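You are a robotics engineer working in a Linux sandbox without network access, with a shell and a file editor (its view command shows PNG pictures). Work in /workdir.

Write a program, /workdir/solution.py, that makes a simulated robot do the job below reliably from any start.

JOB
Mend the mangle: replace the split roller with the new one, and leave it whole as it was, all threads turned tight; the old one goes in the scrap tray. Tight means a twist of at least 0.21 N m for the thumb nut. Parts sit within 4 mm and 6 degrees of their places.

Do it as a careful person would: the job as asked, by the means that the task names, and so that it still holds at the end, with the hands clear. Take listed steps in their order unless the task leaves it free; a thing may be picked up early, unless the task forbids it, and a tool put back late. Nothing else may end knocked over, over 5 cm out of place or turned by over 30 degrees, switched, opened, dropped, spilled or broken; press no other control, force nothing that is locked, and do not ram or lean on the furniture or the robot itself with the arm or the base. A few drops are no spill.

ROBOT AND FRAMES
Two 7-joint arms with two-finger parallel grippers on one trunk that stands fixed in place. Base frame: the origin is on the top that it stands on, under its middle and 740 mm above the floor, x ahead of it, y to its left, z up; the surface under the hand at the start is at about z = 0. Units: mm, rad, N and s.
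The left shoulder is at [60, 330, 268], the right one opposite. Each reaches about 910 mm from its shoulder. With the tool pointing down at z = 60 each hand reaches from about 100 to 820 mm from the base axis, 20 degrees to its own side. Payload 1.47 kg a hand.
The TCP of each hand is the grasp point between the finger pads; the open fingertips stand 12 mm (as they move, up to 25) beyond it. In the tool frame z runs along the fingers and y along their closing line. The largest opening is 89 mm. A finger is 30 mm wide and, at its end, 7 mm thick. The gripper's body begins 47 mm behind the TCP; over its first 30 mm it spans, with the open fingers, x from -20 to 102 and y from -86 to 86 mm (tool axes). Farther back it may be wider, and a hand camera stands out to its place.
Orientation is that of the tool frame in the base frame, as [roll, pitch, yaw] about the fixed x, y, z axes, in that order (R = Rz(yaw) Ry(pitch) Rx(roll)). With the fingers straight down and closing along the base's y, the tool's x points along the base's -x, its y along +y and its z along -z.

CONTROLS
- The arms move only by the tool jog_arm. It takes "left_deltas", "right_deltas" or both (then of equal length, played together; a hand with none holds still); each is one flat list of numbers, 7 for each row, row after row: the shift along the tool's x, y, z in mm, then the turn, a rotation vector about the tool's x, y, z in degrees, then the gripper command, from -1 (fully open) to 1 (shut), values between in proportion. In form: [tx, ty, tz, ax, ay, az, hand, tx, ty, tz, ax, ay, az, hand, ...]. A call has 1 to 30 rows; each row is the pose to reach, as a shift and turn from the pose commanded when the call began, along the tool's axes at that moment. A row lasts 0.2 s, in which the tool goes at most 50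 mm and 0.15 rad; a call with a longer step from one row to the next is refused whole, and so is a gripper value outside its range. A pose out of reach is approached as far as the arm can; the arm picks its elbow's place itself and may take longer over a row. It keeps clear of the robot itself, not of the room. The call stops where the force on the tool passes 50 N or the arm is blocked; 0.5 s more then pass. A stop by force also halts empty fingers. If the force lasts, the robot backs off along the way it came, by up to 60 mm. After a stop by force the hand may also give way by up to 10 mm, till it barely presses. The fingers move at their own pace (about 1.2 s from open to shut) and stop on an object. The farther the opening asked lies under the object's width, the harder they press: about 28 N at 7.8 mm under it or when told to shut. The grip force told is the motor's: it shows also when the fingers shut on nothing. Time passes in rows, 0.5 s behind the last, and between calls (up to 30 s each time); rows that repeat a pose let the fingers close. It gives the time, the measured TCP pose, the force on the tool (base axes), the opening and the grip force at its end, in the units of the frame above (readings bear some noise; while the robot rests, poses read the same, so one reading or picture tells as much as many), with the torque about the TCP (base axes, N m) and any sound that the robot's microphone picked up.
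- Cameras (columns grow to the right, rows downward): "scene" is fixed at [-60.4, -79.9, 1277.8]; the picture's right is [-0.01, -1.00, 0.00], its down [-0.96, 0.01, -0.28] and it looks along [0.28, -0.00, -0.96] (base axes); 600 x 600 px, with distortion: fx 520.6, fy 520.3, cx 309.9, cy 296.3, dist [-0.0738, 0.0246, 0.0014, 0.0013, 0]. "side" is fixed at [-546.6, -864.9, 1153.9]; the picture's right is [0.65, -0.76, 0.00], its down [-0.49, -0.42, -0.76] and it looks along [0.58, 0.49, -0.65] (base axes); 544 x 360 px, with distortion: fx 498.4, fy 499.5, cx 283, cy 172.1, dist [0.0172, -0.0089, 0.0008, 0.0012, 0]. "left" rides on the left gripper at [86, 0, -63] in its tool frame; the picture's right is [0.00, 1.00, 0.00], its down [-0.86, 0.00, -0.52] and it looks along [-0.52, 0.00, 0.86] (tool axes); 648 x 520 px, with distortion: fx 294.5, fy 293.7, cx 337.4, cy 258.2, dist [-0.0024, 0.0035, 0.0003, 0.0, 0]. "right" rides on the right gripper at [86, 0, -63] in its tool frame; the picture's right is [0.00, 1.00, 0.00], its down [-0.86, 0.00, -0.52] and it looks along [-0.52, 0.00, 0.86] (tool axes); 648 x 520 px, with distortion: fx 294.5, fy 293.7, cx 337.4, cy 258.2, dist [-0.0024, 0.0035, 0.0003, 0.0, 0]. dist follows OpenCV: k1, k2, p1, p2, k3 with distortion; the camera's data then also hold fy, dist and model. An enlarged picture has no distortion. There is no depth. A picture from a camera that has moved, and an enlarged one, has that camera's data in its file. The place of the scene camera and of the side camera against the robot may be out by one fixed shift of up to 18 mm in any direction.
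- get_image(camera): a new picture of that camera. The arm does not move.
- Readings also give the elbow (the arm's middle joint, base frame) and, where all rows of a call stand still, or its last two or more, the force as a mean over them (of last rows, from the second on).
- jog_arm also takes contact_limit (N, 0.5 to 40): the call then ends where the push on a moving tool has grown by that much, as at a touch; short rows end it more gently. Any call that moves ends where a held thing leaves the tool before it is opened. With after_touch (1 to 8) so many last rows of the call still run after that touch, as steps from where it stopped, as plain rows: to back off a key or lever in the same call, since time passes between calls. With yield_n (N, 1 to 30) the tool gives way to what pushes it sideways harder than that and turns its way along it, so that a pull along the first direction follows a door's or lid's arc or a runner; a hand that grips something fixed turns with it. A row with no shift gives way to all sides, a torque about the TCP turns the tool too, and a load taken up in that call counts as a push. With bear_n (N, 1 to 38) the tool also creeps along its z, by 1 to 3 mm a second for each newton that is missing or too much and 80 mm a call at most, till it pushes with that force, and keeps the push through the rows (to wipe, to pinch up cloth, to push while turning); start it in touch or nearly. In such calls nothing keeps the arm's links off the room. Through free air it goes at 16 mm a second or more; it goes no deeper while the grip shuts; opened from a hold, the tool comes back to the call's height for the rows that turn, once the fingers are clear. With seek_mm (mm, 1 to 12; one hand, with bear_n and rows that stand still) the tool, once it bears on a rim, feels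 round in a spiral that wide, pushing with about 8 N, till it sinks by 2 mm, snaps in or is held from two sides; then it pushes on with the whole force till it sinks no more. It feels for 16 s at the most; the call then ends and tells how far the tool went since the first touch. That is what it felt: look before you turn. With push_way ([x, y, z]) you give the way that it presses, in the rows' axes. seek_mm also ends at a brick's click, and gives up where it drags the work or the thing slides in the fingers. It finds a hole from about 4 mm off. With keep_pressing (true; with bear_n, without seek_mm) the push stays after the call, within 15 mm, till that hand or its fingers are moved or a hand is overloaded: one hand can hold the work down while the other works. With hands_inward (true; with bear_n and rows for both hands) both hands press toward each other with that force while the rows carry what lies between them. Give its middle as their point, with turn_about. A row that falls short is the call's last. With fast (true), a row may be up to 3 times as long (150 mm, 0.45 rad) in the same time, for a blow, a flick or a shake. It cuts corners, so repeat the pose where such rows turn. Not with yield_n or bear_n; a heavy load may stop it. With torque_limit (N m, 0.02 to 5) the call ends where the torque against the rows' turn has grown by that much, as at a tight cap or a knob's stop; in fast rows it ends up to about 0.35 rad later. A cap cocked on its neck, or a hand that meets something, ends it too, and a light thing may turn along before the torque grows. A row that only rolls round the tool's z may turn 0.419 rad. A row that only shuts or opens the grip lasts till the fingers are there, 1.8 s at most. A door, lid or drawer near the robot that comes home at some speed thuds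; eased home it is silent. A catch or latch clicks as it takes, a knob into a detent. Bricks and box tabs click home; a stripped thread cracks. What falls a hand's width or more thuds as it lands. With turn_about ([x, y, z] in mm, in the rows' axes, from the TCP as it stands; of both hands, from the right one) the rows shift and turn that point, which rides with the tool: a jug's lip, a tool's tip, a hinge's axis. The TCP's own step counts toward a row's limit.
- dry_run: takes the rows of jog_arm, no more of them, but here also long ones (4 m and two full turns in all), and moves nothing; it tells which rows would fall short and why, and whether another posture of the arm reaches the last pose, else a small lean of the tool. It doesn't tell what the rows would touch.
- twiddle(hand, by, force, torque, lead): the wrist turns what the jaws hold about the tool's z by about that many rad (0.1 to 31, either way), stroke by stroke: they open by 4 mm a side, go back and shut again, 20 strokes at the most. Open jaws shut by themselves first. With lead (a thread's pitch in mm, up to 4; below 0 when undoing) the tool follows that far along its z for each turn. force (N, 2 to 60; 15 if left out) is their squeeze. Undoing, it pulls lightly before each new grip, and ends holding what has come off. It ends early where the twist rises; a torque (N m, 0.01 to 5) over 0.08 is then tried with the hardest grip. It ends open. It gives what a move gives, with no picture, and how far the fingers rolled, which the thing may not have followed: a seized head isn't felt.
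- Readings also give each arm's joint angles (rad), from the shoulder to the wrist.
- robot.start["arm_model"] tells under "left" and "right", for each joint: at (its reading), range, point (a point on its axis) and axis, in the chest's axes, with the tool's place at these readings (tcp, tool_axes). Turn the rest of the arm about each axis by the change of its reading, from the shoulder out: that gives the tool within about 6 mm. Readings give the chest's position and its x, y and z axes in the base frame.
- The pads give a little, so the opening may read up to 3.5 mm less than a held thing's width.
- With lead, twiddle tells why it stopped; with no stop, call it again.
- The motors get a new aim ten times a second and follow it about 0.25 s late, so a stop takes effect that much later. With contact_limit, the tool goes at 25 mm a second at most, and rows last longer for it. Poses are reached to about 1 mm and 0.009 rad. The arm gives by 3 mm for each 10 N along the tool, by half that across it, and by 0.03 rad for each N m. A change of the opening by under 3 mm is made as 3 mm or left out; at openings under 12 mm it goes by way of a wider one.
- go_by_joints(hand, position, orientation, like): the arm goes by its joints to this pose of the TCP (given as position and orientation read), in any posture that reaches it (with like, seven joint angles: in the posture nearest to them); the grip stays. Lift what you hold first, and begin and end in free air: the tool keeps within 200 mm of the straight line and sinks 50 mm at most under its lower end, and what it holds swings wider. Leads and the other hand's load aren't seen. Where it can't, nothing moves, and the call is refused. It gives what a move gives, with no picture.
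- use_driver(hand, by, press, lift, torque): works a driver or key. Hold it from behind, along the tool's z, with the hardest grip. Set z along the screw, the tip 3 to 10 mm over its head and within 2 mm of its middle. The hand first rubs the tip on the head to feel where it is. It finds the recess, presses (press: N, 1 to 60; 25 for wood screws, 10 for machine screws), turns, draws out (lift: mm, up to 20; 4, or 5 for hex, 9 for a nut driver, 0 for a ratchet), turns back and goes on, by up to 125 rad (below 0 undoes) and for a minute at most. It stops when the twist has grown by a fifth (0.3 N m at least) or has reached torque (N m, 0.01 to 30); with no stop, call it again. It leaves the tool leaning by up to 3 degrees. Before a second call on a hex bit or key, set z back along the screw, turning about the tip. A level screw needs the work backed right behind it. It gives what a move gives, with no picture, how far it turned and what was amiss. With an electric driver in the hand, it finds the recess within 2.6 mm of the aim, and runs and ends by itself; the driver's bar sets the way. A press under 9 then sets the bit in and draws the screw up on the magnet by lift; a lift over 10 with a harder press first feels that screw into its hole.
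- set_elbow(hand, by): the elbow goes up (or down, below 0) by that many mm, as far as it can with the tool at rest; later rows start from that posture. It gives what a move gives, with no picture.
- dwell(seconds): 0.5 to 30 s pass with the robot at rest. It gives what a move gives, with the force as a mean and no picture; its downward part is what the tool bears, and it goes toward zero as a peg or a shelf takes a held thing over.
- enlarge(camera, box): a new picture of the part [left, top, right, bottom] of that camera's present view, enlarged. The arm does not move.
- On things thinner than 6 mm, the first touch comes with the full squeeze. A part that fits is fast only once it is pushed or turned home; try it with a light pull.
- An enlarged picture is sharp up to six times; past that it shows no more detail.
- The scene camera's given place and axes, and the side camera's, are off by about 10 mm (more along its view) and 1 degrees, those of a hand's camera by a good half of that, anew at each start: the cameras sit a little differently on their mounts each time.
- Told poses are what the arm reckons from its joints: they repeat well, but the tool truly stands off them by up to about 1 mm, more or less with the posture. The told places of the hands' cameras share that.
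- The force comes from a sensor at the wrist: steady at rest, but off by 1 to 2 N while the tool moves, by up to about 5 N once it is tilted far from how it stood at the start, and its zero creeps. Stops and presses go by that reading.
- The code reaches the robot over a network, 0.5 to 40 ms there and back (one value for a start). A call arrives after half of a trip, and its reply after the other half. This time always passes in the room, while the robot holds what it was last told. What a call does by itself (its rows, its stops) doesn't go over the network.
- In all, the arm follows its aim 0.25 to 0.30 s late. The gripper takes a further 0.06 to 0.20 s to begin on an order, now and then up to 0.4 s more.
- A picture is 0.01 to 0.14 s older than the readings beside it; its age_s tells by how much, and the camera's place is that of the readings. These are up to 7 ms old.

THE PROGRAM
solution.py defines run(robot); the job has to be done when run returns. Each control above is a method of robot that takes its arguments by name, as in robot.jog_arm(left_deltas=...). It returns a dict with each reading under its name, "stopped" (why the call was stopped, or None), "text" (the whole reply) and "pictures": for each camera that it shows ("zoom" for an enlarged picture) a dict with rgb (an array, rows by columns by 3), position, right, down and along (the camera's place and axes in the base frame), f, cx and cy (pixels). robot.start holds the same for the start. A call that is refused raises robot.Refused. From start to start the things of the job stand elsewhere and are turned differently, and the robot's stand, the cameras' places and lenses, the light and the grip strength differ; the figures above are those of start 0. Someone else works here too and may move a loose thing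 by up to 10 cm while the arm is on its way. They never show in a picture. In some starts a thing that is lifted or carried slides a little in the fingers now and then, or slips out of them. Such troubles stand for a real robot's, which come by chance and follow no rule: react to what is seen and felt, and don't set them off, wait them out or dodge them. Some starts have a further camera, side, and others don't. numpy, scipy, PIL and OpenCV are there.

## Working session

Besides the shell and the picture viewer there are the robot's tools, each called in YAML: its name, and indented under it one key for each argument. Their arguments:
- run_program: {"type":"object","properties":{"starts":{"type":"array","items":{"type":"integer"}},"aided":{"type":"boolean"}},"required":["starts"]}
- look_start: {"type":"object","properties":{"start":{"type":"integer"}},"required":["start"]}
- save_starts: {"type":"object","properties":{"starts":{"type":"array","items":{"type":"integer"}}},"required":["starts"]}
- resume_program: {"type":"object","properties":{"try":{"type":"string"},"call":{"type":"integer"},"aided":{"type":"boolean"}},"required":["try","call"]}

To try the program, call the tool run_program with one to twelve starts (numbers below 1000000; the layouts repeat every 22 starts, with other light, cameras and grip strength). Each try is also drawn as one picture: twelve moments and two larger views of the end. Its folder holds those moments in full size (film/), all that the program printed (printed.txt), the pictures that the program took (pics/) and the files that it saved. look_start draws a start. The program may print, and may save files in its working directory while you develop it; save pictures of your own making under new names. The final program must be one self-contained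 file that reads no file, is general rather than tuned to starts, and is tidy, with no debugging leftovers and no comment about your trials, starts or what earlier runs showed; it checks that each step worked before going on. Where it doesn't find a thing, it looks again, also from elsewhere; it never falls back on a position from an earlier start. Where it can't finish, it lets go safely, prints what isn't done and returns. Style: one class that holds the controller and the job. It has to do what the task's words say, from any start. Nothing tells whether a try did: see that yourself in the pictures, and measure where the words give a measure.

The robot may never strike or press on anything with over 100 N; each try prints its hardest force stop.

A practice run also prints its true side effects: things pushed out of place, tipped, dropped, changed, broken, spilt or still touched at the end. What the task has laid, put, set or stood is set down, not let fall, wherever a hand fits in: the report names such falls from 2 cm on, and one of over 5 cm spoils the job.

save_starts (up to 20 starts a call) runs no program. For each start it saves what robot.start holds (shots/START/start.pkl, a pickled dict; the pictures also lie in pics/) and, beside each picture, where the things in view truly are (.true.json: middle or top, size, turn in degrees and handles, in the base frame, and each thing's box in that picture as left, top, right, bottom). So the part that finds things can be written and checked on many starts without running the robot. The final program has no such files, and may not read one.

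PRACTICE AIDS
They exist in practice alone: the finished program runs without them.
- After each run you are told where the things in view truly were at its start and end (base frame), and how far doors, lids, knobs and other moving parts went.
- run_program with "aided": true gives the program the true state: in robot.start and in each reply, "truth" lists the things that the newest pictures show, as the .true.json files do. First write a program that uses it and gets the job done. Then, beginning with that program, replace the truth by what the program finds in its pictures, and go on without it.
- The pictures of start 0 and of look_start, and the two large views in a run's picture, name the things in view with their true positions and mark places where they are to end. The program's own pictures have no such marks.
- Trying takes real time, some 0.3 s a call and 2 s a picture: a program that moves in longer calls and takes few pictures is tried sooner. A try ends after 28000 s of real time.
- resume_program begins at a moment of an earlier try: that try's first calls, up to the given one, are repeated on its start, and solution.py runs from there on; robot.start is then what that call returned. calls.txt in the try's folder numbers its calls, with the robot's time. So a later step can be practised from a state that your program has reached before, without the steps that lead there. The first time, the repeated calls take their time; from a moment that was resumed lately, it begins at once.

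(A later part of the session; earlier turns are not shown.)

```bash
cd /workdir; sed -n 420,811p src/60_mender.py
```

```text
        """Find how a part lies in the fingers now."""
        tool, others = self.tool(part.hand), self.shapes_but(part)[1]
        pivot = tool @ shift(z=part.kind.depth)
        fits = [fit_pose([view], part.kind.form, tool @ part.held, spread, pivot, others)
                for spread in ([1.5, 0.6, 1.5, 0.008, 0.015, 0.006], [6, 0.6, 6, 0.008, 0.2, 0.006])]
        fit = fits[int(fits[1].share > fits[0].share + 0.08)]
        if fit.share < 0.5:
            raise RuntimeError(f"the {part.name} doesn't lie in the fingers as it should")
        part.pose, part.held = fit.pose, inverse(tool) @ fit.pose

    def survey(self):
        """Find the things, calibrate both hand cameras on the mangle and map the bare table."""
        views = [self.view(hand, self.robot.start) for hand in HANDS]
        for hand in sorted(HANDS, key=lambda hand: -abs(self.tool(hand)[1, 3])):
            self.step_aside(hand)
        views += [self.look(hand) for hand in HANDS]
        self.seek(self.frame, views)
        for hand in HANDS[::-1] if self.frame.pose[1, 3] > 0 else HANDS:
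            tried, good = [], 0
            while good < 3:
                view = self.look_at(moved(self.frame.pose, (0, 0, 150)), [hand], tried) if len(tried) < 7 else None
                if view is None:
                    raise RuntimeError(f"the {hand} camera can't be calibrated on the mangle")
                tried.append(view)
                good += self.measure_mangle(view) is not None
            views += tried
        for view in views:
            view.pose = view.tool @ self.mounts[view.hand]
        self.bare = self.bare_in(views)
        self.find(self.leaflet, views)
        self.seek(self.tray, views)
        self.seek(self.new, views)
        self.rest.pose = upright(*self.new.pose[:2, 3], 0, heading(self.new.pose))
        self.find(self.rest, views, 200)

    # ------------------------------------------------------------------------------ taking and putting

    def free_places(self, part, hand, rest):
        """Poses in which a part can rest on the table with room round it, with their costs."""
        free = self.bare.astype(np.uint8)
        origin = self.grid[0, 0, :2]
        for thing in self.things:
            if thing.pose is not None and thing is not part and not thing.seated:
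                corners = moved(thing.pose, list(itertools.product(*np.c_[thing.kind.boxes[:, 0].min(0), thing.kind.boxes[:, 1].max(0)])))
                outline = cv2.convexHull(np.rint((corners[:, :2] - origin) / 6).astype(np.int32))
                cv2.fillConvexPoly(free, outline, 0)
                cv2.polylines(free, [outline], True, 0, 13 if corners[:, 2].max() > 100 else 1)
        room = cv2.distanceTransform(free, cv2.DIST_L2, 5) * 6
        spots = self.grid[::4, ::4][room[::4, ::4] > 45]
        spine = np.linspace(-120, 120, 7) if is_long(part.kind) else np.zeros(1)
        reach = np.linalg.norm(spots[:, :2] - self.arms[hand].shoulder[:2], axis=1)
        far = np.linalg.norm(spots[:, :2] - moved(self.frame.pose, part.seat[:3, 3])[:2], axis=1)
        base = far / 110 + (np.maximum(reach - 540, 0) + np.maximum(260 - reach, 0) + np.maximum(160 - spots[:, 0], 0)) / 15
        places = []
        for yaw in heading(self.frame.pose) + np.arange(12) * 30 * DEG:
            cells = np.rint((spots[:, None, :2] + np.outer(spine, (math.cos(yaw), math.sin(yaw))) - origin) / 6).astype(int)
            cells = np.clip(cells, 0, np.array(room.shape[::-1]) - 1)
            costs = base + 2 * crowding(room[cells[..., 1], cells[..., 0]].min(1) - 30 - part.kind.width / 2, 45)
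            for _ in range(4):
                if len(costs) and np.isfinite(costs.min()):
                    spot = spots[costs.argmin()]
                    places.append((upright(*spot[:2], 0, yaw) @ rest, costs.min()))
                    costs = np.where(np.linalg.norm(spots - spot, axis=1) < 90, np.inf, costs)
        return places

    def endings(self, part, place, hand, grip, start):
        """Where a hand can put a part that it holds with a grip, as (cost, part's pose, height to hover at), best first."""
        kind, rest = part.kind, best_rest(part.kind, grip)
        if place is None:
            ends = self.free_places(part, hand, rest)
        else:
            seat = place.pose @ (part.seat if place is self.frame else TRAY_SEAT)
            ends = [(pose, 0.0) for pose in same_seats(kind, seat)]
        if not ends:
            return []
        hover = 60 if place is None else 130 if place is self.tray else hover_height(kind) - part.seat[2, 3]
        chains = [[raised(pose @ grip, by) for by in (0, 25, hover)] for pose, _ in ends]
        if place is None and tilt(rest) > 0.1:
            next_grip = righting_grips(kind, rest)[0][0]
            chains = [[backed(pose @ next_grip, 10), *chain] for chain, (pose, _) in zip(chains, ends)]
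        costs = self.handiness(hand, chains, kind.width + 12, part)
        found = [(cost + extra + travel_time(start, chain[-1]), pose, hover)
                 for cost, chain, (pose, extra) in zip(costs, chains, ends) if np.isfinite(cost)]
        return sorted(found, key=lambda ending: ending[0])

    def turning_cost(self, part, hand):
        """About the seconds that a hand loses in changing its grip while it turns a nut."""
        grip = grips_of(NUT, False)[0][0]
        chains = [[pose @ grip] for pose in same_seats(NUT, self.frame.pose @ part.seat)]
        return 150 / (np.isfinite(self.handiness(hand, chains, NUT.width + 10, part)).sum() + 0.1)

    def takings(self, part, place):
        """The ways to take a part, best first. Those that aren't direct can only bring it to the table."""
        kind, toppled, found = part.kind, len(part.kind.rests) > 1 and tilt(part.pose) > 0.5, []
        lift = hover_height(kind) - part.seat[2, 3] if part.seated else 60
        for tilted, hand in itertools.product((False,) if toppled else (False, True), HANDS):
            if hand == HANDS[0] and any(taking.direct and taking.cost < 40 for taking in found):
                break
            grips = righting_grips(kind, part.pose) if toppled else grips_of(kind, tilted)
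            poses = [(part.pose, 0)] if toppled else same_poses(kind, part.pose, tilted)
            options = [(index, pose @ grip, cost + extra) for index, (grip, cost) in enumerate(grips) for pose, extra in poses]
            chains = [[backed(tool, 80), backed(tool, 25), tool, raised(tool, lift)] for _, tool, _ in options]
            costs = self.handiness(hand, chains, kind.width + 12, part) + [cost for _, _, cost in options]
            if kind is NUT and not toppled and (part.seated or place is self.frame):
                costs += self.turning_cost(part, hand)
            onward = {}
            for number in np.argsort(costs)[:min(16, np.isfinite(costs).sum())]:
                (index, tool, _), chain = options[number], chains[number]
                if index not in onward:
                    ends = [] if toppled else self.endings(part, place, hand, grips[index][0], chain[-1])
                    onward[index] = (ends or self.endings(part, None, hand, grips[index][0], chain[-1]), bool(ends))
                ends, direct = onward[index]
                if ends:
                    found.append(Record(cost=costs[number] + self.start_cost(hand, chain[0]) + ends[0][0] + 40 * (not direct), hand=hand,
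                                        grip=inverse(part.pose) @ tool, held=inverse(grips[index][0]), chain=chain, lift=lift, direct=direct))
        return sorted(found, key=lambda taking: taking.cost)

    def approach(self, part, place):
        """Bring a hand over a part and look at it. Gives the way to take it, and the tool's pose for that."""
        for _ in range(4):
            for taking in self.takings(part, place)[:6]:
                hand, chain = taking.hand, taking.chain
                self.openings[hand] = part.kind.width + 12
                peeks = [chain[0] @ shift(x=60 - part.kind.along)] * (is_long(part.kind) and not part.seated)
                if any(self.go(hand, start, chain, part) for start in (*peeks, chain[0])):
                    break
                self.shunned.append((hand, chain[0]))
            else:
                self.seek(self.frame if part.seated else part, [])
                continue
            planned, seen = part.pose, self.measure(part, self.look(hand))
            if seen is not None and is_near(part.kind, planned, seen, 15, 0.2):
                tool = aligned(part.kind, seen, planned) @ taking.grip
                if self.in_reach(hand, self.rows_to(hand, [backed(tool, 30), tool, raised(tool, taking.lift)])):
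                    return taking, tool
                self.shunned.append((hand, chain[0]))
        raise RuntimeError(f"no hand gets to the {part.name}")

    def take(self, part, place):
        """Grip a part and lift it clear. Tells whether it can go to the place with that grip."""
        taking, tool = self.approach(part, place)
        hand, kind, planned = taking.hand, part.kind, part.pose
        over = backed(tool, kind.depth + 14 + kind.boxes[:, 1, 2].max() - kind.pinch)
        self.move(hand, backed(tool, 70), over)
        if self.move(hand, tool, step=5, contact_limit=5):
            raise RuntimeError(f"the fingers met something on their way to the {part.name}")
        if not part.seated and not (self.find(part, [self.look(hand)], 150) and is_near(kind, planned, part.pose, 5, 0.12)):
            raise RuntimeError(f"the {part.name} isn't between the fingers")
        free = self.force(hand)
        self.grip(hand, 0)
        if not -4.5 < self.reply[hand + "_width"] - kind.width < 2.5:
            raise RuntimeError(f"the fingers missed the {part.name}")
        part.hand, part.held = hand, taking.held
        if part.seated:
            self.give_way(hand, free)
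            if kind is NUT:
                self.unscrew(part)
            self.draw_out(part)
        else:
            self.rise(hand, taking.lift, step=20)
        return taking.direct

    def draw_out(self, part):
        """Lift a part out of the mangle, gently while it is guided."""
        hand, kind = part.hand, part.kind
        part.seated = False
        self.check_load(hand)
        for _ in range(4):
            if not self.rise(hand, max(1, kind.entry + 5 - part.pose[2, 3]), step=5, contact_limit=kind.weight + 8):
                self.rise(hand, hover_height(kind) - part.pose[2, 3], step=25)
                return
            self.move(hand, shift(*np.clip(0.17 * self.force(hand)[:2], -1.5, 1.5), -1) @ self.aims[hand])
        raise RuntimeError(f"the {part.name} sticks in the mangle")

    def carry(self, part, place):
        """Bring a held part near its place and look at both. Gives the part's pose there, as the picture shows it."""
        hand = part.hand
        for _ in range(4):
            grip = inverse(part.held)
            for _, end, hover in self.endings(part, place, hand, grip, self.tool(hand))[:8]:
                chain = [raised(end @ grip, hover), end @ grip]
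                peeks = [shift(*chain[0][:3, :2] @ (35, side * 75) * (1, 1, 0)) @ chain[0] for side in (1, -1)]
                peeks = sorted(peeks, key=lambda pose: travel_time(self.tool(hand), pose)) if place and is_long(part.kind) else chain[:1]
                if any(self.go(hand, start, chain, part) for start in peeks):
                    break
            else:
                raise RuntimeError(f"the {hand} hand finds no way with the {part.name}")
            view = self.look(hand)
            self.measure_load(part, view)
            if place is not None:
                planned, seen = place.pose, self.measure_beside(place, view)
                self.measure_load(part, view)
                if seen is None or gap(planned, seen)[0] > 15 or gap(planned, seen)[1] > 0.1:
                    continue
                end = seen @ inverse(planned) @ end
            if gap(grip, inverse(part.held))[1] < 0.1:
                return end, hover
        raise RuntimeError(f"the {part.name} can't be aimed at its place")

    def measure_beside(self, place, view):
        """Where a view past a held part shows the mangle or the tray, or None; then it is looked for once more."""
        seen = self.measure_mangle(view) if place is self.frame else place.pose if self.find(place, [view], 150) else None
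        if seen is None:
            view = self.look_at(place.pose[:3, 3], [view.hand], [view], 400)
            if view is None or not self.find(place, [view], 260):
                raise RuntimeError(f"the {place.name} isn't to be seen")
        return seen

    def let_go(self, part):
        """Open the fingers and draw them back."""
        hand, part.hand = part.hand, None
        self.grip(hand, part.kind.width + 12)
        self.move(hand, backed(self.aims[hand], 12), backed(self.aims[hand], 80), step=35)

    def set_down(self, part, place):
        """Set a held part down on the table or in the tray."""
        hand = part.hand
        end, hover = self.carry(part, place)
        goal = end @ inverse(part.held)
        self.move(hand, raised(goal, hover), raised(goal, 36 if place else 12), step=30)
        height = self.lower(hand, goal, 6)
        if height is None or height > 3.5:
            self.move(hand, raised(goal, hover), step=25)
            self.bare &= np.linalg.norm(self.grid - end[:3, 3] * (1, 1, 0), axis=2) > (0 if place else 40)
            raise RuntimeError(f"the {part.name} found no even ground")
        self.let_go(part)
        part.pose = end
        if place is self.tray:
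            view = self.look(hand)
            if self.measure(part, view) is not None and (np.abs(moved(inverse(place.pose), part.pose[:3, 3])) > (22, 34, 34)).any():
                raise RuntimeError(f"the {part.name} doesn't lie in the tray")

    def refit(self, part):
        """Put a held part into its seat in the mangle, and look whether it sits. Where it catches, try beside."""
        hand, kind = part.hand, part.kind
        for attempt, (x, y) in enumerate(((0, 0), (0, 0), (1, 0), (-1, 0), (0, 1), (0, -1), (0, 0), (1.5, 1), (-1.5, -1))):
            if attempt % 5 == 1 or attempt == 0:
                end = self.carry(part, self.frame)[0]
            else:
                self.measure_load(part, self.look(hand))
            if self.feel_in(part, end @ shift(x * kind.play, y * kind.play) @ inverse(part.held)):
                break
            self.draw_out(part)
        else:
            raise RuntimeError(f"the {part.name} won't go into its seat")
        part.seated = part.refitted = True
        if kind is NUT:
            self.screw_on(part)
        self.let_go(part)
        self.put_mangle(self.frame.pose)
        self.check_seat(part, self.look(hand))

    def feel_in(self, part, goal):
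        """Lower a part into its seat, or a nut onto the start of its thread. Tells whether it got there."""
        hand, kind = part.hand, part.kind
        depth, proud = kind.entry - part.seat[2, 3], THREAD_LENGTH * (kind is NUT)
        self.move(hand, raised(goal, hover_height(kind) - part.seat[2, 3]))
        self.move(hand, raised(goal, depth + 3), step=15)
        height = self.lower(hand, raised(goal, proud), 3.5)
        if kind is NUT and height is not None and height > 2:
            self.jog(hand, [[0] * 7], bear_n=6, seek_mm=3)
            height = self.tool(hand)[2, 3] - goal[2, 3] - proud
        return height is not None and height < 2

    def check_seat(self, part, view):
        seat = self.measure(part, view)
        if seat is not None:
            fit = fit_pose([view], part.kind.form, seat, [2, 2, 3, 0.02, 0.02, 0.02], seat, self.shapes_but(part)[1])
            distance, angle = gap(seat, fit.pose)
            if fit.share > 0.6 and (distance > 3.6 or angle > 5 * DEG):
                raise RuntimeError(f"the {part.name} doesn't sit in its place")

    # ---------------------------------------------------------------------------------------- nuts

    def swing(self, part):
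        """How far the hand that holds a nut can roll either way from where it is."""
        hand, arm, limits = part.hand, self.arms[part.hand], []
        for way in (-1, 1):
            rolls = way * 0.2 * np.arange(1, 30)
            angles, reached = follow(arm, self.angles(hand), [[self.tool(hand) @ turn(z=roll) for roll in rolls]])
            at_hand, at_arm = self.clearance(hand, angles, NUT.width + 10, part)
            count = int(np.cumprod(reached & (at_hand > 0) & (at_arm > 0)).sum())
            while count and not self.in_reach(hand, [[0, 0, 0, 0, 0, roll, NUT.width + 10] for roll in rolls[:count]]):
                count = max(0, count - 2)
            limits.append(rolls[count - 1] if count else 0.0)
        if limits[1] - limits[0] < 0.7:
            raise RuntimeError(f"the {hand} hand has no room to turn the {part.name}")
        excess = max(0.0, limits[1] - limits[0] - 5.8)
        return limits[0] * (1 - excess / (excess + 5.8)), limits[1] * (1 - excess / (excess + 5.8))

    def stroke(self, hand, back, forth, sink=0.0, **limit):
        """Let go of a nut and roll back, if back isn't 0; then grip it and roll forth, sinking along its thread."""
        def shares(roll):
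            count = math.ceil(abs(roll) / 0.417)
            return np.arange(1, count + 1) / max(count, 1)

        rows = [[0, 0, 0, 0, 0, back * share, NUT.width + 10] for share in (0, *shares(back))] if back else []
        rows += [[0, 0, sink * share, 0, 0, back + forth * share, 0] for share in (0, *shares(forth))]
        return self.jog(hand, rows, **limit)

    def unscrew(self, part):
        """Turn a gripped nut off its thread."""
        hand = part.hand
        low, high = self.swing(part)
        roll = turns = 0.0
        while turns < THREAD_LENGTH / THREAD_PITCH + 3:
            angle = min(high - low, 2 * math.pi * max(0.4, THREAD_LENGTH / THREAD_PITCH + 0.2 - turns))
            self.stroke(hand, high - roll, -angle, -angle / (2 * math.pi) * THREAD_PITCH * (turns < THREAD_LENGTH / THREAD_PITCH))
            roll, turns = high - angle, turns + angle / (2 * math.pi)
            if turns > THREAD_LENGTH / THREAD_PITCH:
                height = self.tool(hand)[2, 3]
                if not self.jog(hand, [[0, 0, -by, 0, 0, 0, 0] for by in (1, 2, 3, 4)], contact_limit=5):
                    return
                self.jog(hand, [[0, 0, self.tool(hand)[2, 3] - height + 1, 0, 0, 0, 0]])
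        raise RuntimeError(f"the {part.name} won't come off its thread")

    def screw_on(self, part):
        """Turn a nut that stands on the start of its thread down, and tighten it."""
        hand = part.hand
        low, high = self.swing(part)
        slack = self.reply[hand + "_ft_torque"][2]
        back, angle, turns = 0.0, high, 0.0
        while not self.stroke(hand, back, angle, angle / (2 * math.pi) * THREAD_PITCH * (turns < THREAD_LENGTH / THREAD_PITCH),
                              torque_limit=0.1):
            turns += angle / (2 * math.pi)
            back, angle = low - high, high - low
            if turns > THREAD_LENGTH / THREAD_PITCH + 4:
                raise RuntimeError(f"the {part.name} turns without coming tight")
        for _ in range(6):
            twist = abs(self.reply[hand + "_ft_torque"][2] - slack)
            if twist > TIGHT_TWIST - 0.025:
                return
            if self.reply[hand + "_width"] > NUT.width + 2 or not self.in_reach(hand, [[0, 0, 0, 0, 0, 0.5, 0]]):
                self.stroke(hand, -0.6, 0)
            else:
                self.jog(hand, [[0, 0, 0, 0, 0, roll, 0] for roll in 0.04 * np.arange(1, 13)], torque_limit=max(0.02, TIGHT_TWIST - twist))
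        raise RuntimeError(f"the {part.name} isn't tight")

    # ----------------------------------------------------------------------------------------- job

    def back_off(self, part):
        """After a step that failed: leave a seated part where it is, and lift a hand that is among the things."""
        if part.hand and part.seated:
            self.let_go(part)
        for hand in HANDS:
            if self.aims[hand][2, 3] < 330:
                if not self.load(hand):
                    self.grip(hand, max(self.openings[hand], part.kind.width + 12))
                lifts = [backed(self.aims[hand], by) for by in (25, 50, 75)]
                if self.in_reach(hand, self.rows_to(hand, lifts)):
                    self.drive(hand, lifts)

    def bring(self, part, place):
        """Bring a part into the mangle, into the tray or, with no place, onto the table."""
        failed = False
        for _ in range(9):
            try:
                if failed:
                    failed = False
                    self.back_off(part)
                direct = part.hand is None and self.take(part, place)
                if direct and place is self.frame:
                    self.refit(part)
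                else:
                    self.set_down(part, place if direct else None)
                if direct or place is None:
                    return
            except RuntimeError as snag:
                print(f"Trying again: {snag}.")
                failed = True
        raise RuntimeError(f"the {part.name} couldn't be brought to its place")

    def mend(self):
        steps = [(part, None, "take off the " + part.name) for part in self.stack]
        steps += [(self.old, self.tray, "scrap the split roller"), (self.new, self.frame, "put in the new roller")]
        steps += [(part, self.frame, "put back the " + part.name) for part in self.stack[::-1]]
        try:
            self.survey()
            while steps:
                self.bring(*steps[0][:2])
                print(f"Done: {steps.pop(0)[2]}.")
        except (RuntimeError, self.robot.Refused) as snag:
            print(f"Stopped: {snag}. Not done: {', '.join(step[2] for step in steps)}.")
        self.finish()

    def finish(self):
        for hand in HANDS:
            self.step_aside(hand)


def run(robot):
    Mender(robot).mend()
```

```bash
cd /workdir; cat src/10_solids.py src/30_vision.py src/35_search.py
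```

```text
# --------------------------------------------------------------------------------------------- shapes

def solid(points, colour="any"):
    """Convex body with its face planes, and its edges with the normals of the faces beside them."""
    points = np.asarray(points, float)
    hull = ConvexHull(points)
    edges = []
    for face, neighbours in enumerate(hull.neighbors):
        for corner, other in enumerate(neighbours):
            normals = hull.equations[[face, other], :3]
            if face < other and normals[0] @ normals[1] < 0.99999:
                edges.append((points[np.delete(hull.simplices[face], corner)], normals))
    corners = points[hull.vertices]
    middle = (corners.min(0) + corners.max(0)) / 2
    return Record(corners=corners, planes=np.unique(hull.equations.round(6), axis=0), edges=edges, middle=middle,
                  radius=np.linalg.norm(corners - middle, axis=1).max(), colour=colour)


def box(xs, ys, zs, colour="any", ease=0.0):
    """Box between two values of each coordinate, its edges rounded with the radius ease."""
    corners = np.array(list(itertools.product(xs, ys, zs)), float)
    if ease:
        outward = np.sign(corners - corners.mean(0))
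        bulges = np.r_[np.eye(3), (1 - np.eye(3)) / math.sqrt(2)]
        corners = ((corners - ease * outward)[:, None] + ease * outward[:, None] * bulges).reshape(-1, 3)
    return solid(corners, colour)


def rod(radius, ends, colour="any", axis=2, at=(0, 0), sides=36):
    """Cylinder along a coordinate axis; at holds its other two coordinates."""
    ring = [(at[0] + radius * math.cos(a), at[1] + radius * math.sin(a)) for a in np.arange(sides) * 2 * math.pi / sides]
    return solid([(*point[:axis], end, *point[axis:]) for point in ring for end in ends], colour)


def depth_in(body, points):
    """How far points lie inside a convex body; below 0 outside."""
    return -(points @ body.planes[:, :3].T + body.planes[:, 3]).max(1)


def shape(solids, spacing, bores=()):
    """A thing made of convex bodies, with points along its edges. A bore (x, y, z, radius) adds the rim of a hole
    in a top face."""
    marks = []
    for body in solids:
        found = []
        for (a, b), normals in body.edges:
            length = np.linalg.norm(b - a)
            count = round(length / spacing + 0.3)
            for share in (np.arange(count) + 0.5) / count:
                found.append([a + share * (b - a), (b - a) / length, *normals])
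        found = np.array(found)
        for other in solids:
            if other is not body:
                found = found[depth_in(other, found[:, 0]) < -0.05]
        marks.append(found)
    for x, y, z, radius in bores:
        marks.append([[(x + radius * math.cos(a), y + radius * math.sin(a), z), (-math.sin(a), math.cos(a), 0), UP, UP]
                      for a in np.arange(16) * math.pi / 8])
    marks = np.concatenate(marks)
    bend = (marks[:, 2] * marks[:, 3]).sum(1)
    return Record(solids=solids, points=marks[:, 0], tangents=marks[:, 1], normals=marks[:, 2:],
                  sharp=(bend < 0.5) | (bend > 0.99999), corners=np.concatenate([body.corners for body in solids]))


def joined(things):
    """One shape made of several, given as (shape, pose)."""
    solids = []
    for form, pose in things:
        for body in form.solids:
            normals = body.planes[:, :3] @ pose[:3, :3].T
            solids.append(Record(planes=np.c_[normals, body.planes[:, 3] - normals @ pose[:3, 3]], radius=body.radius,
                                 middle=moved(pose, body.middle), corners=moved(pose, body.corners), colour=body.colour))
    return Record(solids=solids, corners=np.concatenate([body.corners for body in solids]),
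                  points=np.concatenate([moved(pose, form.points) for form, pose in things]),
                  tangents=np.concatenate([form.tangents @ pose[:3, :3].T for form, pose in things]),
                  normals=np.concatenate([form.normals @ pose[:3, :3].T for form, pose in things]),
                  sharp=np.concatenate([form.sharp for form, _ in things]))


# --------------------------------------------------------------------------------------------- vision

def camera_of(picture):
    """The told pose of a picture's camera."""
    pose = shift(*picture["position"])
    pose[:3, :3] = Rotation.from_matrix(np.array([picture[axis] for axis in ("right", "down", "along")]).T).as_matrix()
    return pose


def view_of(picture):
    """A picture without distortion."""
    rgb = np.ascontiguousarray(picture["rgb"][:, :, :3], np.uint8)
    lens = np.array([[picture["f"], 0, picture["cx"]], [0, picture.get("fy", picture["f"]), picture["cy"]], [0, 0, 1.0]])
    if np.any(picture.get("dist", 0)):
        maps = cv2.initUndistortRectifyMap(lens, np.array(picture["dist"], float), None, lens, rgb.shape[1::-1], cv2.CV_32F)
        rgb = cv2.remap(rgb, *maps, cv2.INTER_CUBIC, borderMode=cv2.BORDER_REPLICATE)
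    tone = np.sqrt(cv2.GaussianBlur(rgb.astype(np.float32), (0, 0), 0.7) + 12) * 22
    return Record(rgb=rgb, tone=tone, lens=lens, size=np.array(rgb.shape[1::-1]))


def project(view, points):
    """Pixels and depths of points."""
    local = moved(inverse(view.pose), points)
    depth = local[..., 2]
    return local[..., :2] / np.maximum(depth, 1)[..., None] * view.lens[[0, 1], [0, 1]] + view.lens[:2, 2], depth


def in_picture(view, points, border=2):
    pixels, depth = project(view, points)
    return (depth > 20) & (pixels >= border).all(-1) & (pixels <= view.size - 1 - border).all(-1)


def hidden(eye, points, things):
    """Which points are hidden from the eye by things, given as (shape, pose)."""
    covered = np.zeros(len(points), bool)
    for form, pose in things:
        back = inverse(pose)
        start, rays = moved(back, eye), (points - eye) @ back[:3, :3].T
        lengths = np.linalg.norm(rays, axis=1)
        for body in form.solids:
            offset = body.middle - start
            near = np.flatnonzero(~covered & (offset @ offset - (rays @ offset / lengths) ** 2 < body.radius ** 2))
            if len(near):
                speed = rays[near] @ body.planes[:, :3].T
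                speed[np.abs(speed) < 1e-9] = 1e-9
                cross = -(body.planes[:, :3] @ start + body.planes[:, 3]) / speed
                enter = np.where(speed < 0, cross, 0).max(1)
                leave = np.minimum(np.where(speed > 0, cross, 1).min(1), 1)
                covered[near[(leave - enter) * lengths[near] > 0.6]] = True
    return covered


def behind_robot(view, points):
    rays, centres = points - view.pose[:3, 3], view.balls.centres - view.pose[:3, 3]
    lengths = np.linalg.norm(rays, axis=1, keepdims=True)
    along = np.clip(rays @ centres.T / lengths, 0, lengths)
    return ((centres ** 2).sum(1) - 2 * along * (rays @ centres.T) / lengths + along ** 2 < view.balls.radii ** 2).any(1)


def visible_edges(view, form, pose, others=()):
    """The edge points of a shape that a view shows, and the direction across the edge in the picture."""
    eye = moved(inverse(pose), view.pose[:3, 3])
    sight = eye - form.points
    facing = np.einsum("nij,nj->ni", form.normals, sight / np.linalg.norm(sight, axis=1)[:, None])
    outline = (facing[:, 0] > 0) != (facing[:, 1] > 0)
    index = np.flatnonzero(outline | form.sharp & (facing.min(1) > 0.1))
    points = moved(pose, form.points[index])
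    keep = in_picture(view, points, 4)
    index, points = index[keep], points[keep]
    keep = ~hidden(view.pose[:3, 3], points, [(form, pose), *others, *view.covers]) & ~behind_robot(view, points)
    index, points = index[keep], points[keep]
    pixels = project(view, points)[0]
    along = project(view, points + 0.1 * form.tangents[index] @ pose[:3, :3].T)[0] - pixels
    along /= np.linalg.norm(along, axis=1)[:, None] + 1e-12
    return Record(index=index, points=points, pixels=pixels, along=along, across=along[:, ::-1] * [1, -1],
                  outline=outline[index])


def edge_profiles(view, edges, reach):
    """Strength of the change of colour across each edge point, at offsets from -reach to reach pixels."""
    steps = np.arange(-reach - 1, reach + 2)
    line = edges.pixels[:, None] + edges.across[:, None] * steps[None, :, None]
    colours = sum(cv2.remap(view.tone, (line + edges.along[:, None] * side).astype(np.float32), None, cv2.INTER_LINEAR,
                            borderMode=cv2.BORDER_REPLICATE) for side in (-2, -1, 0, 1, 2)) / 5
    return np.linalg.norm(colours[:, 2:] - colours[:, :-2], axis=2) / 2


def edge_peaks(profiles):
    """Offsets and strengths of the three strongest edges in each profile."""
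    left, middle, right = profiles[:, :-2], profiles[:, 1:-1], profiles[:, 2:]
    peaks = np.where((middle > left) & (middle >= right), middle, 0)
    offsets = np.arange(peaks.shape[1]) - peaks.shape[1] // 2 + 0.5 * (left - right) / np.minimum(left + right - 2 * middle, -1e-6)
    best = np.argsort(-peaks, axis=1)[:, :3]
    return np.take_along_axis(offsets, best, 1), np.take_along_axis(peaks, best, 1)


def edge_slopes(view, edges, pivot):
    """How many pixels each edge point moves across its edge for a small shift and turn in the pivot's axes."""
    local = moved(inverse(view.pose), edges.points)
    focal = view.lens[[0, 1], [0, 1]] * edges.across / local[:, 2:]
    slope = np.c_[focal, -(focal * local[:, :2]).sum(1) / local[:, 2]] @ view.pose[:3, :3].T @ pivot[:3, :3]
    return np.c_[slope, np.cross(moved(inverse(pivot), edges.points), slope)]


def sweep_edges(views, form, pose, pivot, spread, others):
    """The shift and turn within about the spread that lays most edge points on edges of the pictures."""
    tables = []
    for view in views:
        edges = visible_edges(view, form, pose, others)
        if len(edges.index) >= 8:
            slopes = edge_slopes(view, edges, pivot) * spread
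            reach = int(np.clip(2 * np.median(np.linalg.norm(slopes, axis=1)) + 3, 4, 70))
            strength = edge_profiles(view, edges, reach)
            strength = strength / (strength + 0.5 * strength.max(1, keepdims=True) + 6) * (0.5 + edges.outline[:, None])
            every = 1 + len(slopes) // 300
            tables.append((slopes[::every], strength[::every].astype(np.float32), reach))
    random = np.random.default_rng(0)
    best = np.zeros((1, 6))
    for scale, count in ((0.8, 3000), (0.35, 1500), (0.15, 1000), (0.06, 600)) if tables else ():
        tries = np.r_[best, best[random.integers(len(best), size=count)] + random.normal(size=(count, 6)) * scale]
        score = -0.004 * (tries ** 2).sum(1)
        for slopes, strength, reach in tables:
            soft = cv2.GaussianBlur(strength, (0, 1), max(0.5, 0.16 * scale * reach))
            soft -= soft.mean(1, keepdims=True)
            soft[:, [0, -1]] = 0
            columns = np.clip(np.rint(tries @ slopes.T).astype(int) + reach, 0, 2 * reach)
            score += soft[np.arange(len(slopes)), columns].mean(1) / len(tables)
        best = tries[np.argsort(-score)[:max(1, count // 100)]]
    return best[0] * spread


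def fit_pose(views, form, pose, spread, pivot=None, others=(), sweep=True):
    """Lay a shape on the edges in the views. The spread tells how far the pose may be off, as a shift along and a
    turn about the axes of the pivot. Gives the pose, the share of the outline that lies on edges, how many points
    of the outline are in sight, and the information matrix of the fit."""
    pivot = shift(*pose[:3, 3]) if pivot is None else pivot
    spread = np.asarray(spread, float) + 1e-6
    inner = inverse(pivot) @ pose
    six = sweep_edges(views, form, pose, pivot, spread, others) if sweep else np.zeros(6)
    fit = Record(pose=pose, share=0.0, count=0, information=np.eye(6) * 1e-9)
    for width in (3.0, 2.0, 1.2, 0.8, 0.8):
        pose = pivot @ pose_of(six) @ inner
        rows = []
        for view in views:
            edges = visible_edges(view, form, pose, others)
            if len(edges.index):
                grain = max(1.0, (view.lens[0, 0] / 300) ** 0.7)
                offsets, strengths = edge_peaks(edge_profiles(view, edges, int(2.5 * width * grain) + 2))
                rows.append((edge_slopes(view, edges, pivot @ shift(*six[:3])) / grain, offsets / grain, strengths, edges.outline))
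        if not rows:
            return fit
        slopes, offsets, strengths, outline = (np.concatenate(column) for column in zip(*rows))
        trust = np.clip((strengths - 2) / 8, 0, 1) * np.sqrt(strengths / (strengths.max(1, keepdims=True) + 1e-6))
        step = np.zeros(6)
        for _ in range(4):
            weights = trust * np.exp(-0.5 * ((offsets - (slopes @ step)[:, None]) / width) ** 2)
            pick = weights.argmax(1)[:, None]
            miss = np.take_along_axis(offsets, pick, 1)[:, 0]
            weight = np.take_along_axis(weights, pick, 1)[:, 0] * np.where(outline, 1.0, 0.4)
            information = slopes.T @ (slopes * weight[:, None]) * 0.5
            step = np.linalg.solve(information + np.diag(spread ** -2.0), slopes.T @ (weight * miss) * 0.5 - six / spread ** 2)
        six = six_of(shift(*(six + step)[:3]) @ turn(*step[3:]) @ turn(*six[3:]))
        hits = ((np.abs(offsets - (slopes @ step)[:, None]) < 1.0) & (strengths > 4)).any(1)
        fit = Record(pose=pivot @ pose_of(six) @ inner, share=hits[outline].sum() / max(1, outline.sum()),
                     count=int(outline.sum()), information=information)
    return fit




def colour_masks(view):
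    """Sort the pixels by their colour against the table's, which is the greenest large area."""
    logs = np.log(cv2.GaussianBlur(view.rgb.astype(np.float32), (0, 0), 1.0) + 6)
    tints = logs @ np.array([[1, 0, 0], [-1, -1, 1], [0, 1, 0]], np.float32)
    some = tints[::4, ::4].reshape(-1, 3)
    some = some[some[:, 2] >= np.percentile(some[:, 2], 20)]
    green = -some[:, 0] - 0.45 * some[:, 1]
    table = np.median(some[green >= np.percentile(green, 85)], axis=0)
    for _ in range(3):
        apart = np.abs(some - table)[:, :2].max(1)
        table = np.median(some[apart <= apart.min() + 0.05], axis=0)
    red, blue, light = np.moveaxis(tints - table, 2, 0)
    bare = (np.hypot(red, blue) < 0.08) & (light > -0.7)
    masks = {"table": bare, "any": ~bare, "blue": (blue - 1.5 * red > 0.2) & (light < -0.2), "wood": (red > 0.1) & (blue < 0.06),
             "pale": (red > 0.04) & (red < 0.22) & (blue > 0.07) & (blue < 0.3) & (light > -0.6)}
    return {colour: mask.astype(np.uint8) for colour, mask in masks.items()}


def unhidden(view, things):
    """Mask of the pixels that show neither the robot nor the things, given as (shape, pose)."""
    mask = np.ones(view.rgb.shape[:2], np.uint8)
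    for pixel, depth, radius in zip(*project(view, view.balls.centres), view.balls.radii):
        if depth > radius + 30:
            cv2.circle(mask, tuple(pixel.astype(int).tolist()), int(1.25 * radius * view.lens[0, 0] / depth), 0, -1)
    for form, pose in (*things, *view.covers):
        for body in form.solids:
            pixels, depth = project(view, moved(pose, body.corners))
            if (depth > 5).sum() > 2:
                cv2.fillConvexPoly(mask, cv2.convexHull(pixels[depth > 5].astype(np.int32)), 0)
    return cv2.erode(mask, np.ones((5, 5), np.uint8))


def grid_of(xs, ys):
    return np.dstack([*np.meshgrid(xs, ys), np.zeros((len(ys), len(xs)))])


def colour_counts(views, masks, colour, points):
    """How many views show each point of a grid, and how many of them show it in the colour."""
    seen, hits = np.zeros((2, *points.shape[:2]), np.float32)
    for view, mask in zip(views, masks):
        pixels, depth = project(view, points)
        states = cv2.remap(mask * (1 + view.colours[colour]), pixels.astype(np.float32), None, cv2.INTER_NEAREST) * (depth > 20)
        seen += states > 0
        hits += states > 1
    return seen, hits


def likely_poses(views, masks, kind, form, lying, grid, allowed):
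    """Where on the grid a shape that lies this way matches the colours in the views best: (score, pose), best first."""
    cell = grid[0, 1, 0] - grid[0, 0, 0]
    corners = moved(lying, form.corners)
    steps = np.arange(-1, 1.001, 1 / (np.abs(corners[:, :2]).max() * 1.15 // cell + 6))
    steps *= cell / (steps[1] - steps[0])
    patch, layers = grid_of(steps, steps), []
    for z in moved(lying, [(0, 0, level) for level in kind.levels])[:, 2]:
        local = moved(inverse(lying), patch.reshape(-1, 3) + z * UP)
        for colour in {body.colour for body in form.solids} - {None}:
            inside = np.any([depth_in(body, local) > -cell / 3 for body in form.solids if body.colour == colour], axis=0)
            if inside.any():
                inside = inside.reshape(patch.shape[:2]).astype(np.float32)
                ring = cv2.dilate(inside, np.ones((9, 9))) - cv2.dilate(inside, np.ones((3, 3)))
                seen, hits = colour_counts(views, masks, colour, grid + z * UP)
                layers.append(((hits - seen / 2) / (seen + 0.2), inside / inside.sum() - ring / ring.sum()))
    best, yaws = np.full(grid.shape[:2], -1.0), np.zeros(grid.shape[:2])
    for yaw in np.arange(0, (2 * math.pi if tilt(lying) > 0.5 else kind.repeat) + 1e-3, 6 * DEG):
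        spin = cv2.getRotationMatrix2D((len(steps) // 2,) * 2, -yaw / DEG, 1)
        score = sum(cv2.filter2D(evidence, -1, cv2.warpAffine(kernel, spin, kernel.shape), borderType=cv2.BORDER_CONSTANT)
                    for evidence, kernel in layers) / len(layers)
        yaws[score > best] = yaw
        best = np.maximum(best, score)
    best[~allowed] = -1
    found = []
    while len(found) < 3 and best.max() > max([0.15] + [0.6 * score for score, _ in found]):
        peak = np.unravel_index(best.argmax(), best.shape)
        found.append((best[peak], upright(*grid[peak], yaws[peak]) @ lying))
        best[np.linalg.norm(grid - grid[peak], axis=2) < 10 * cell] = -1
    return found
```

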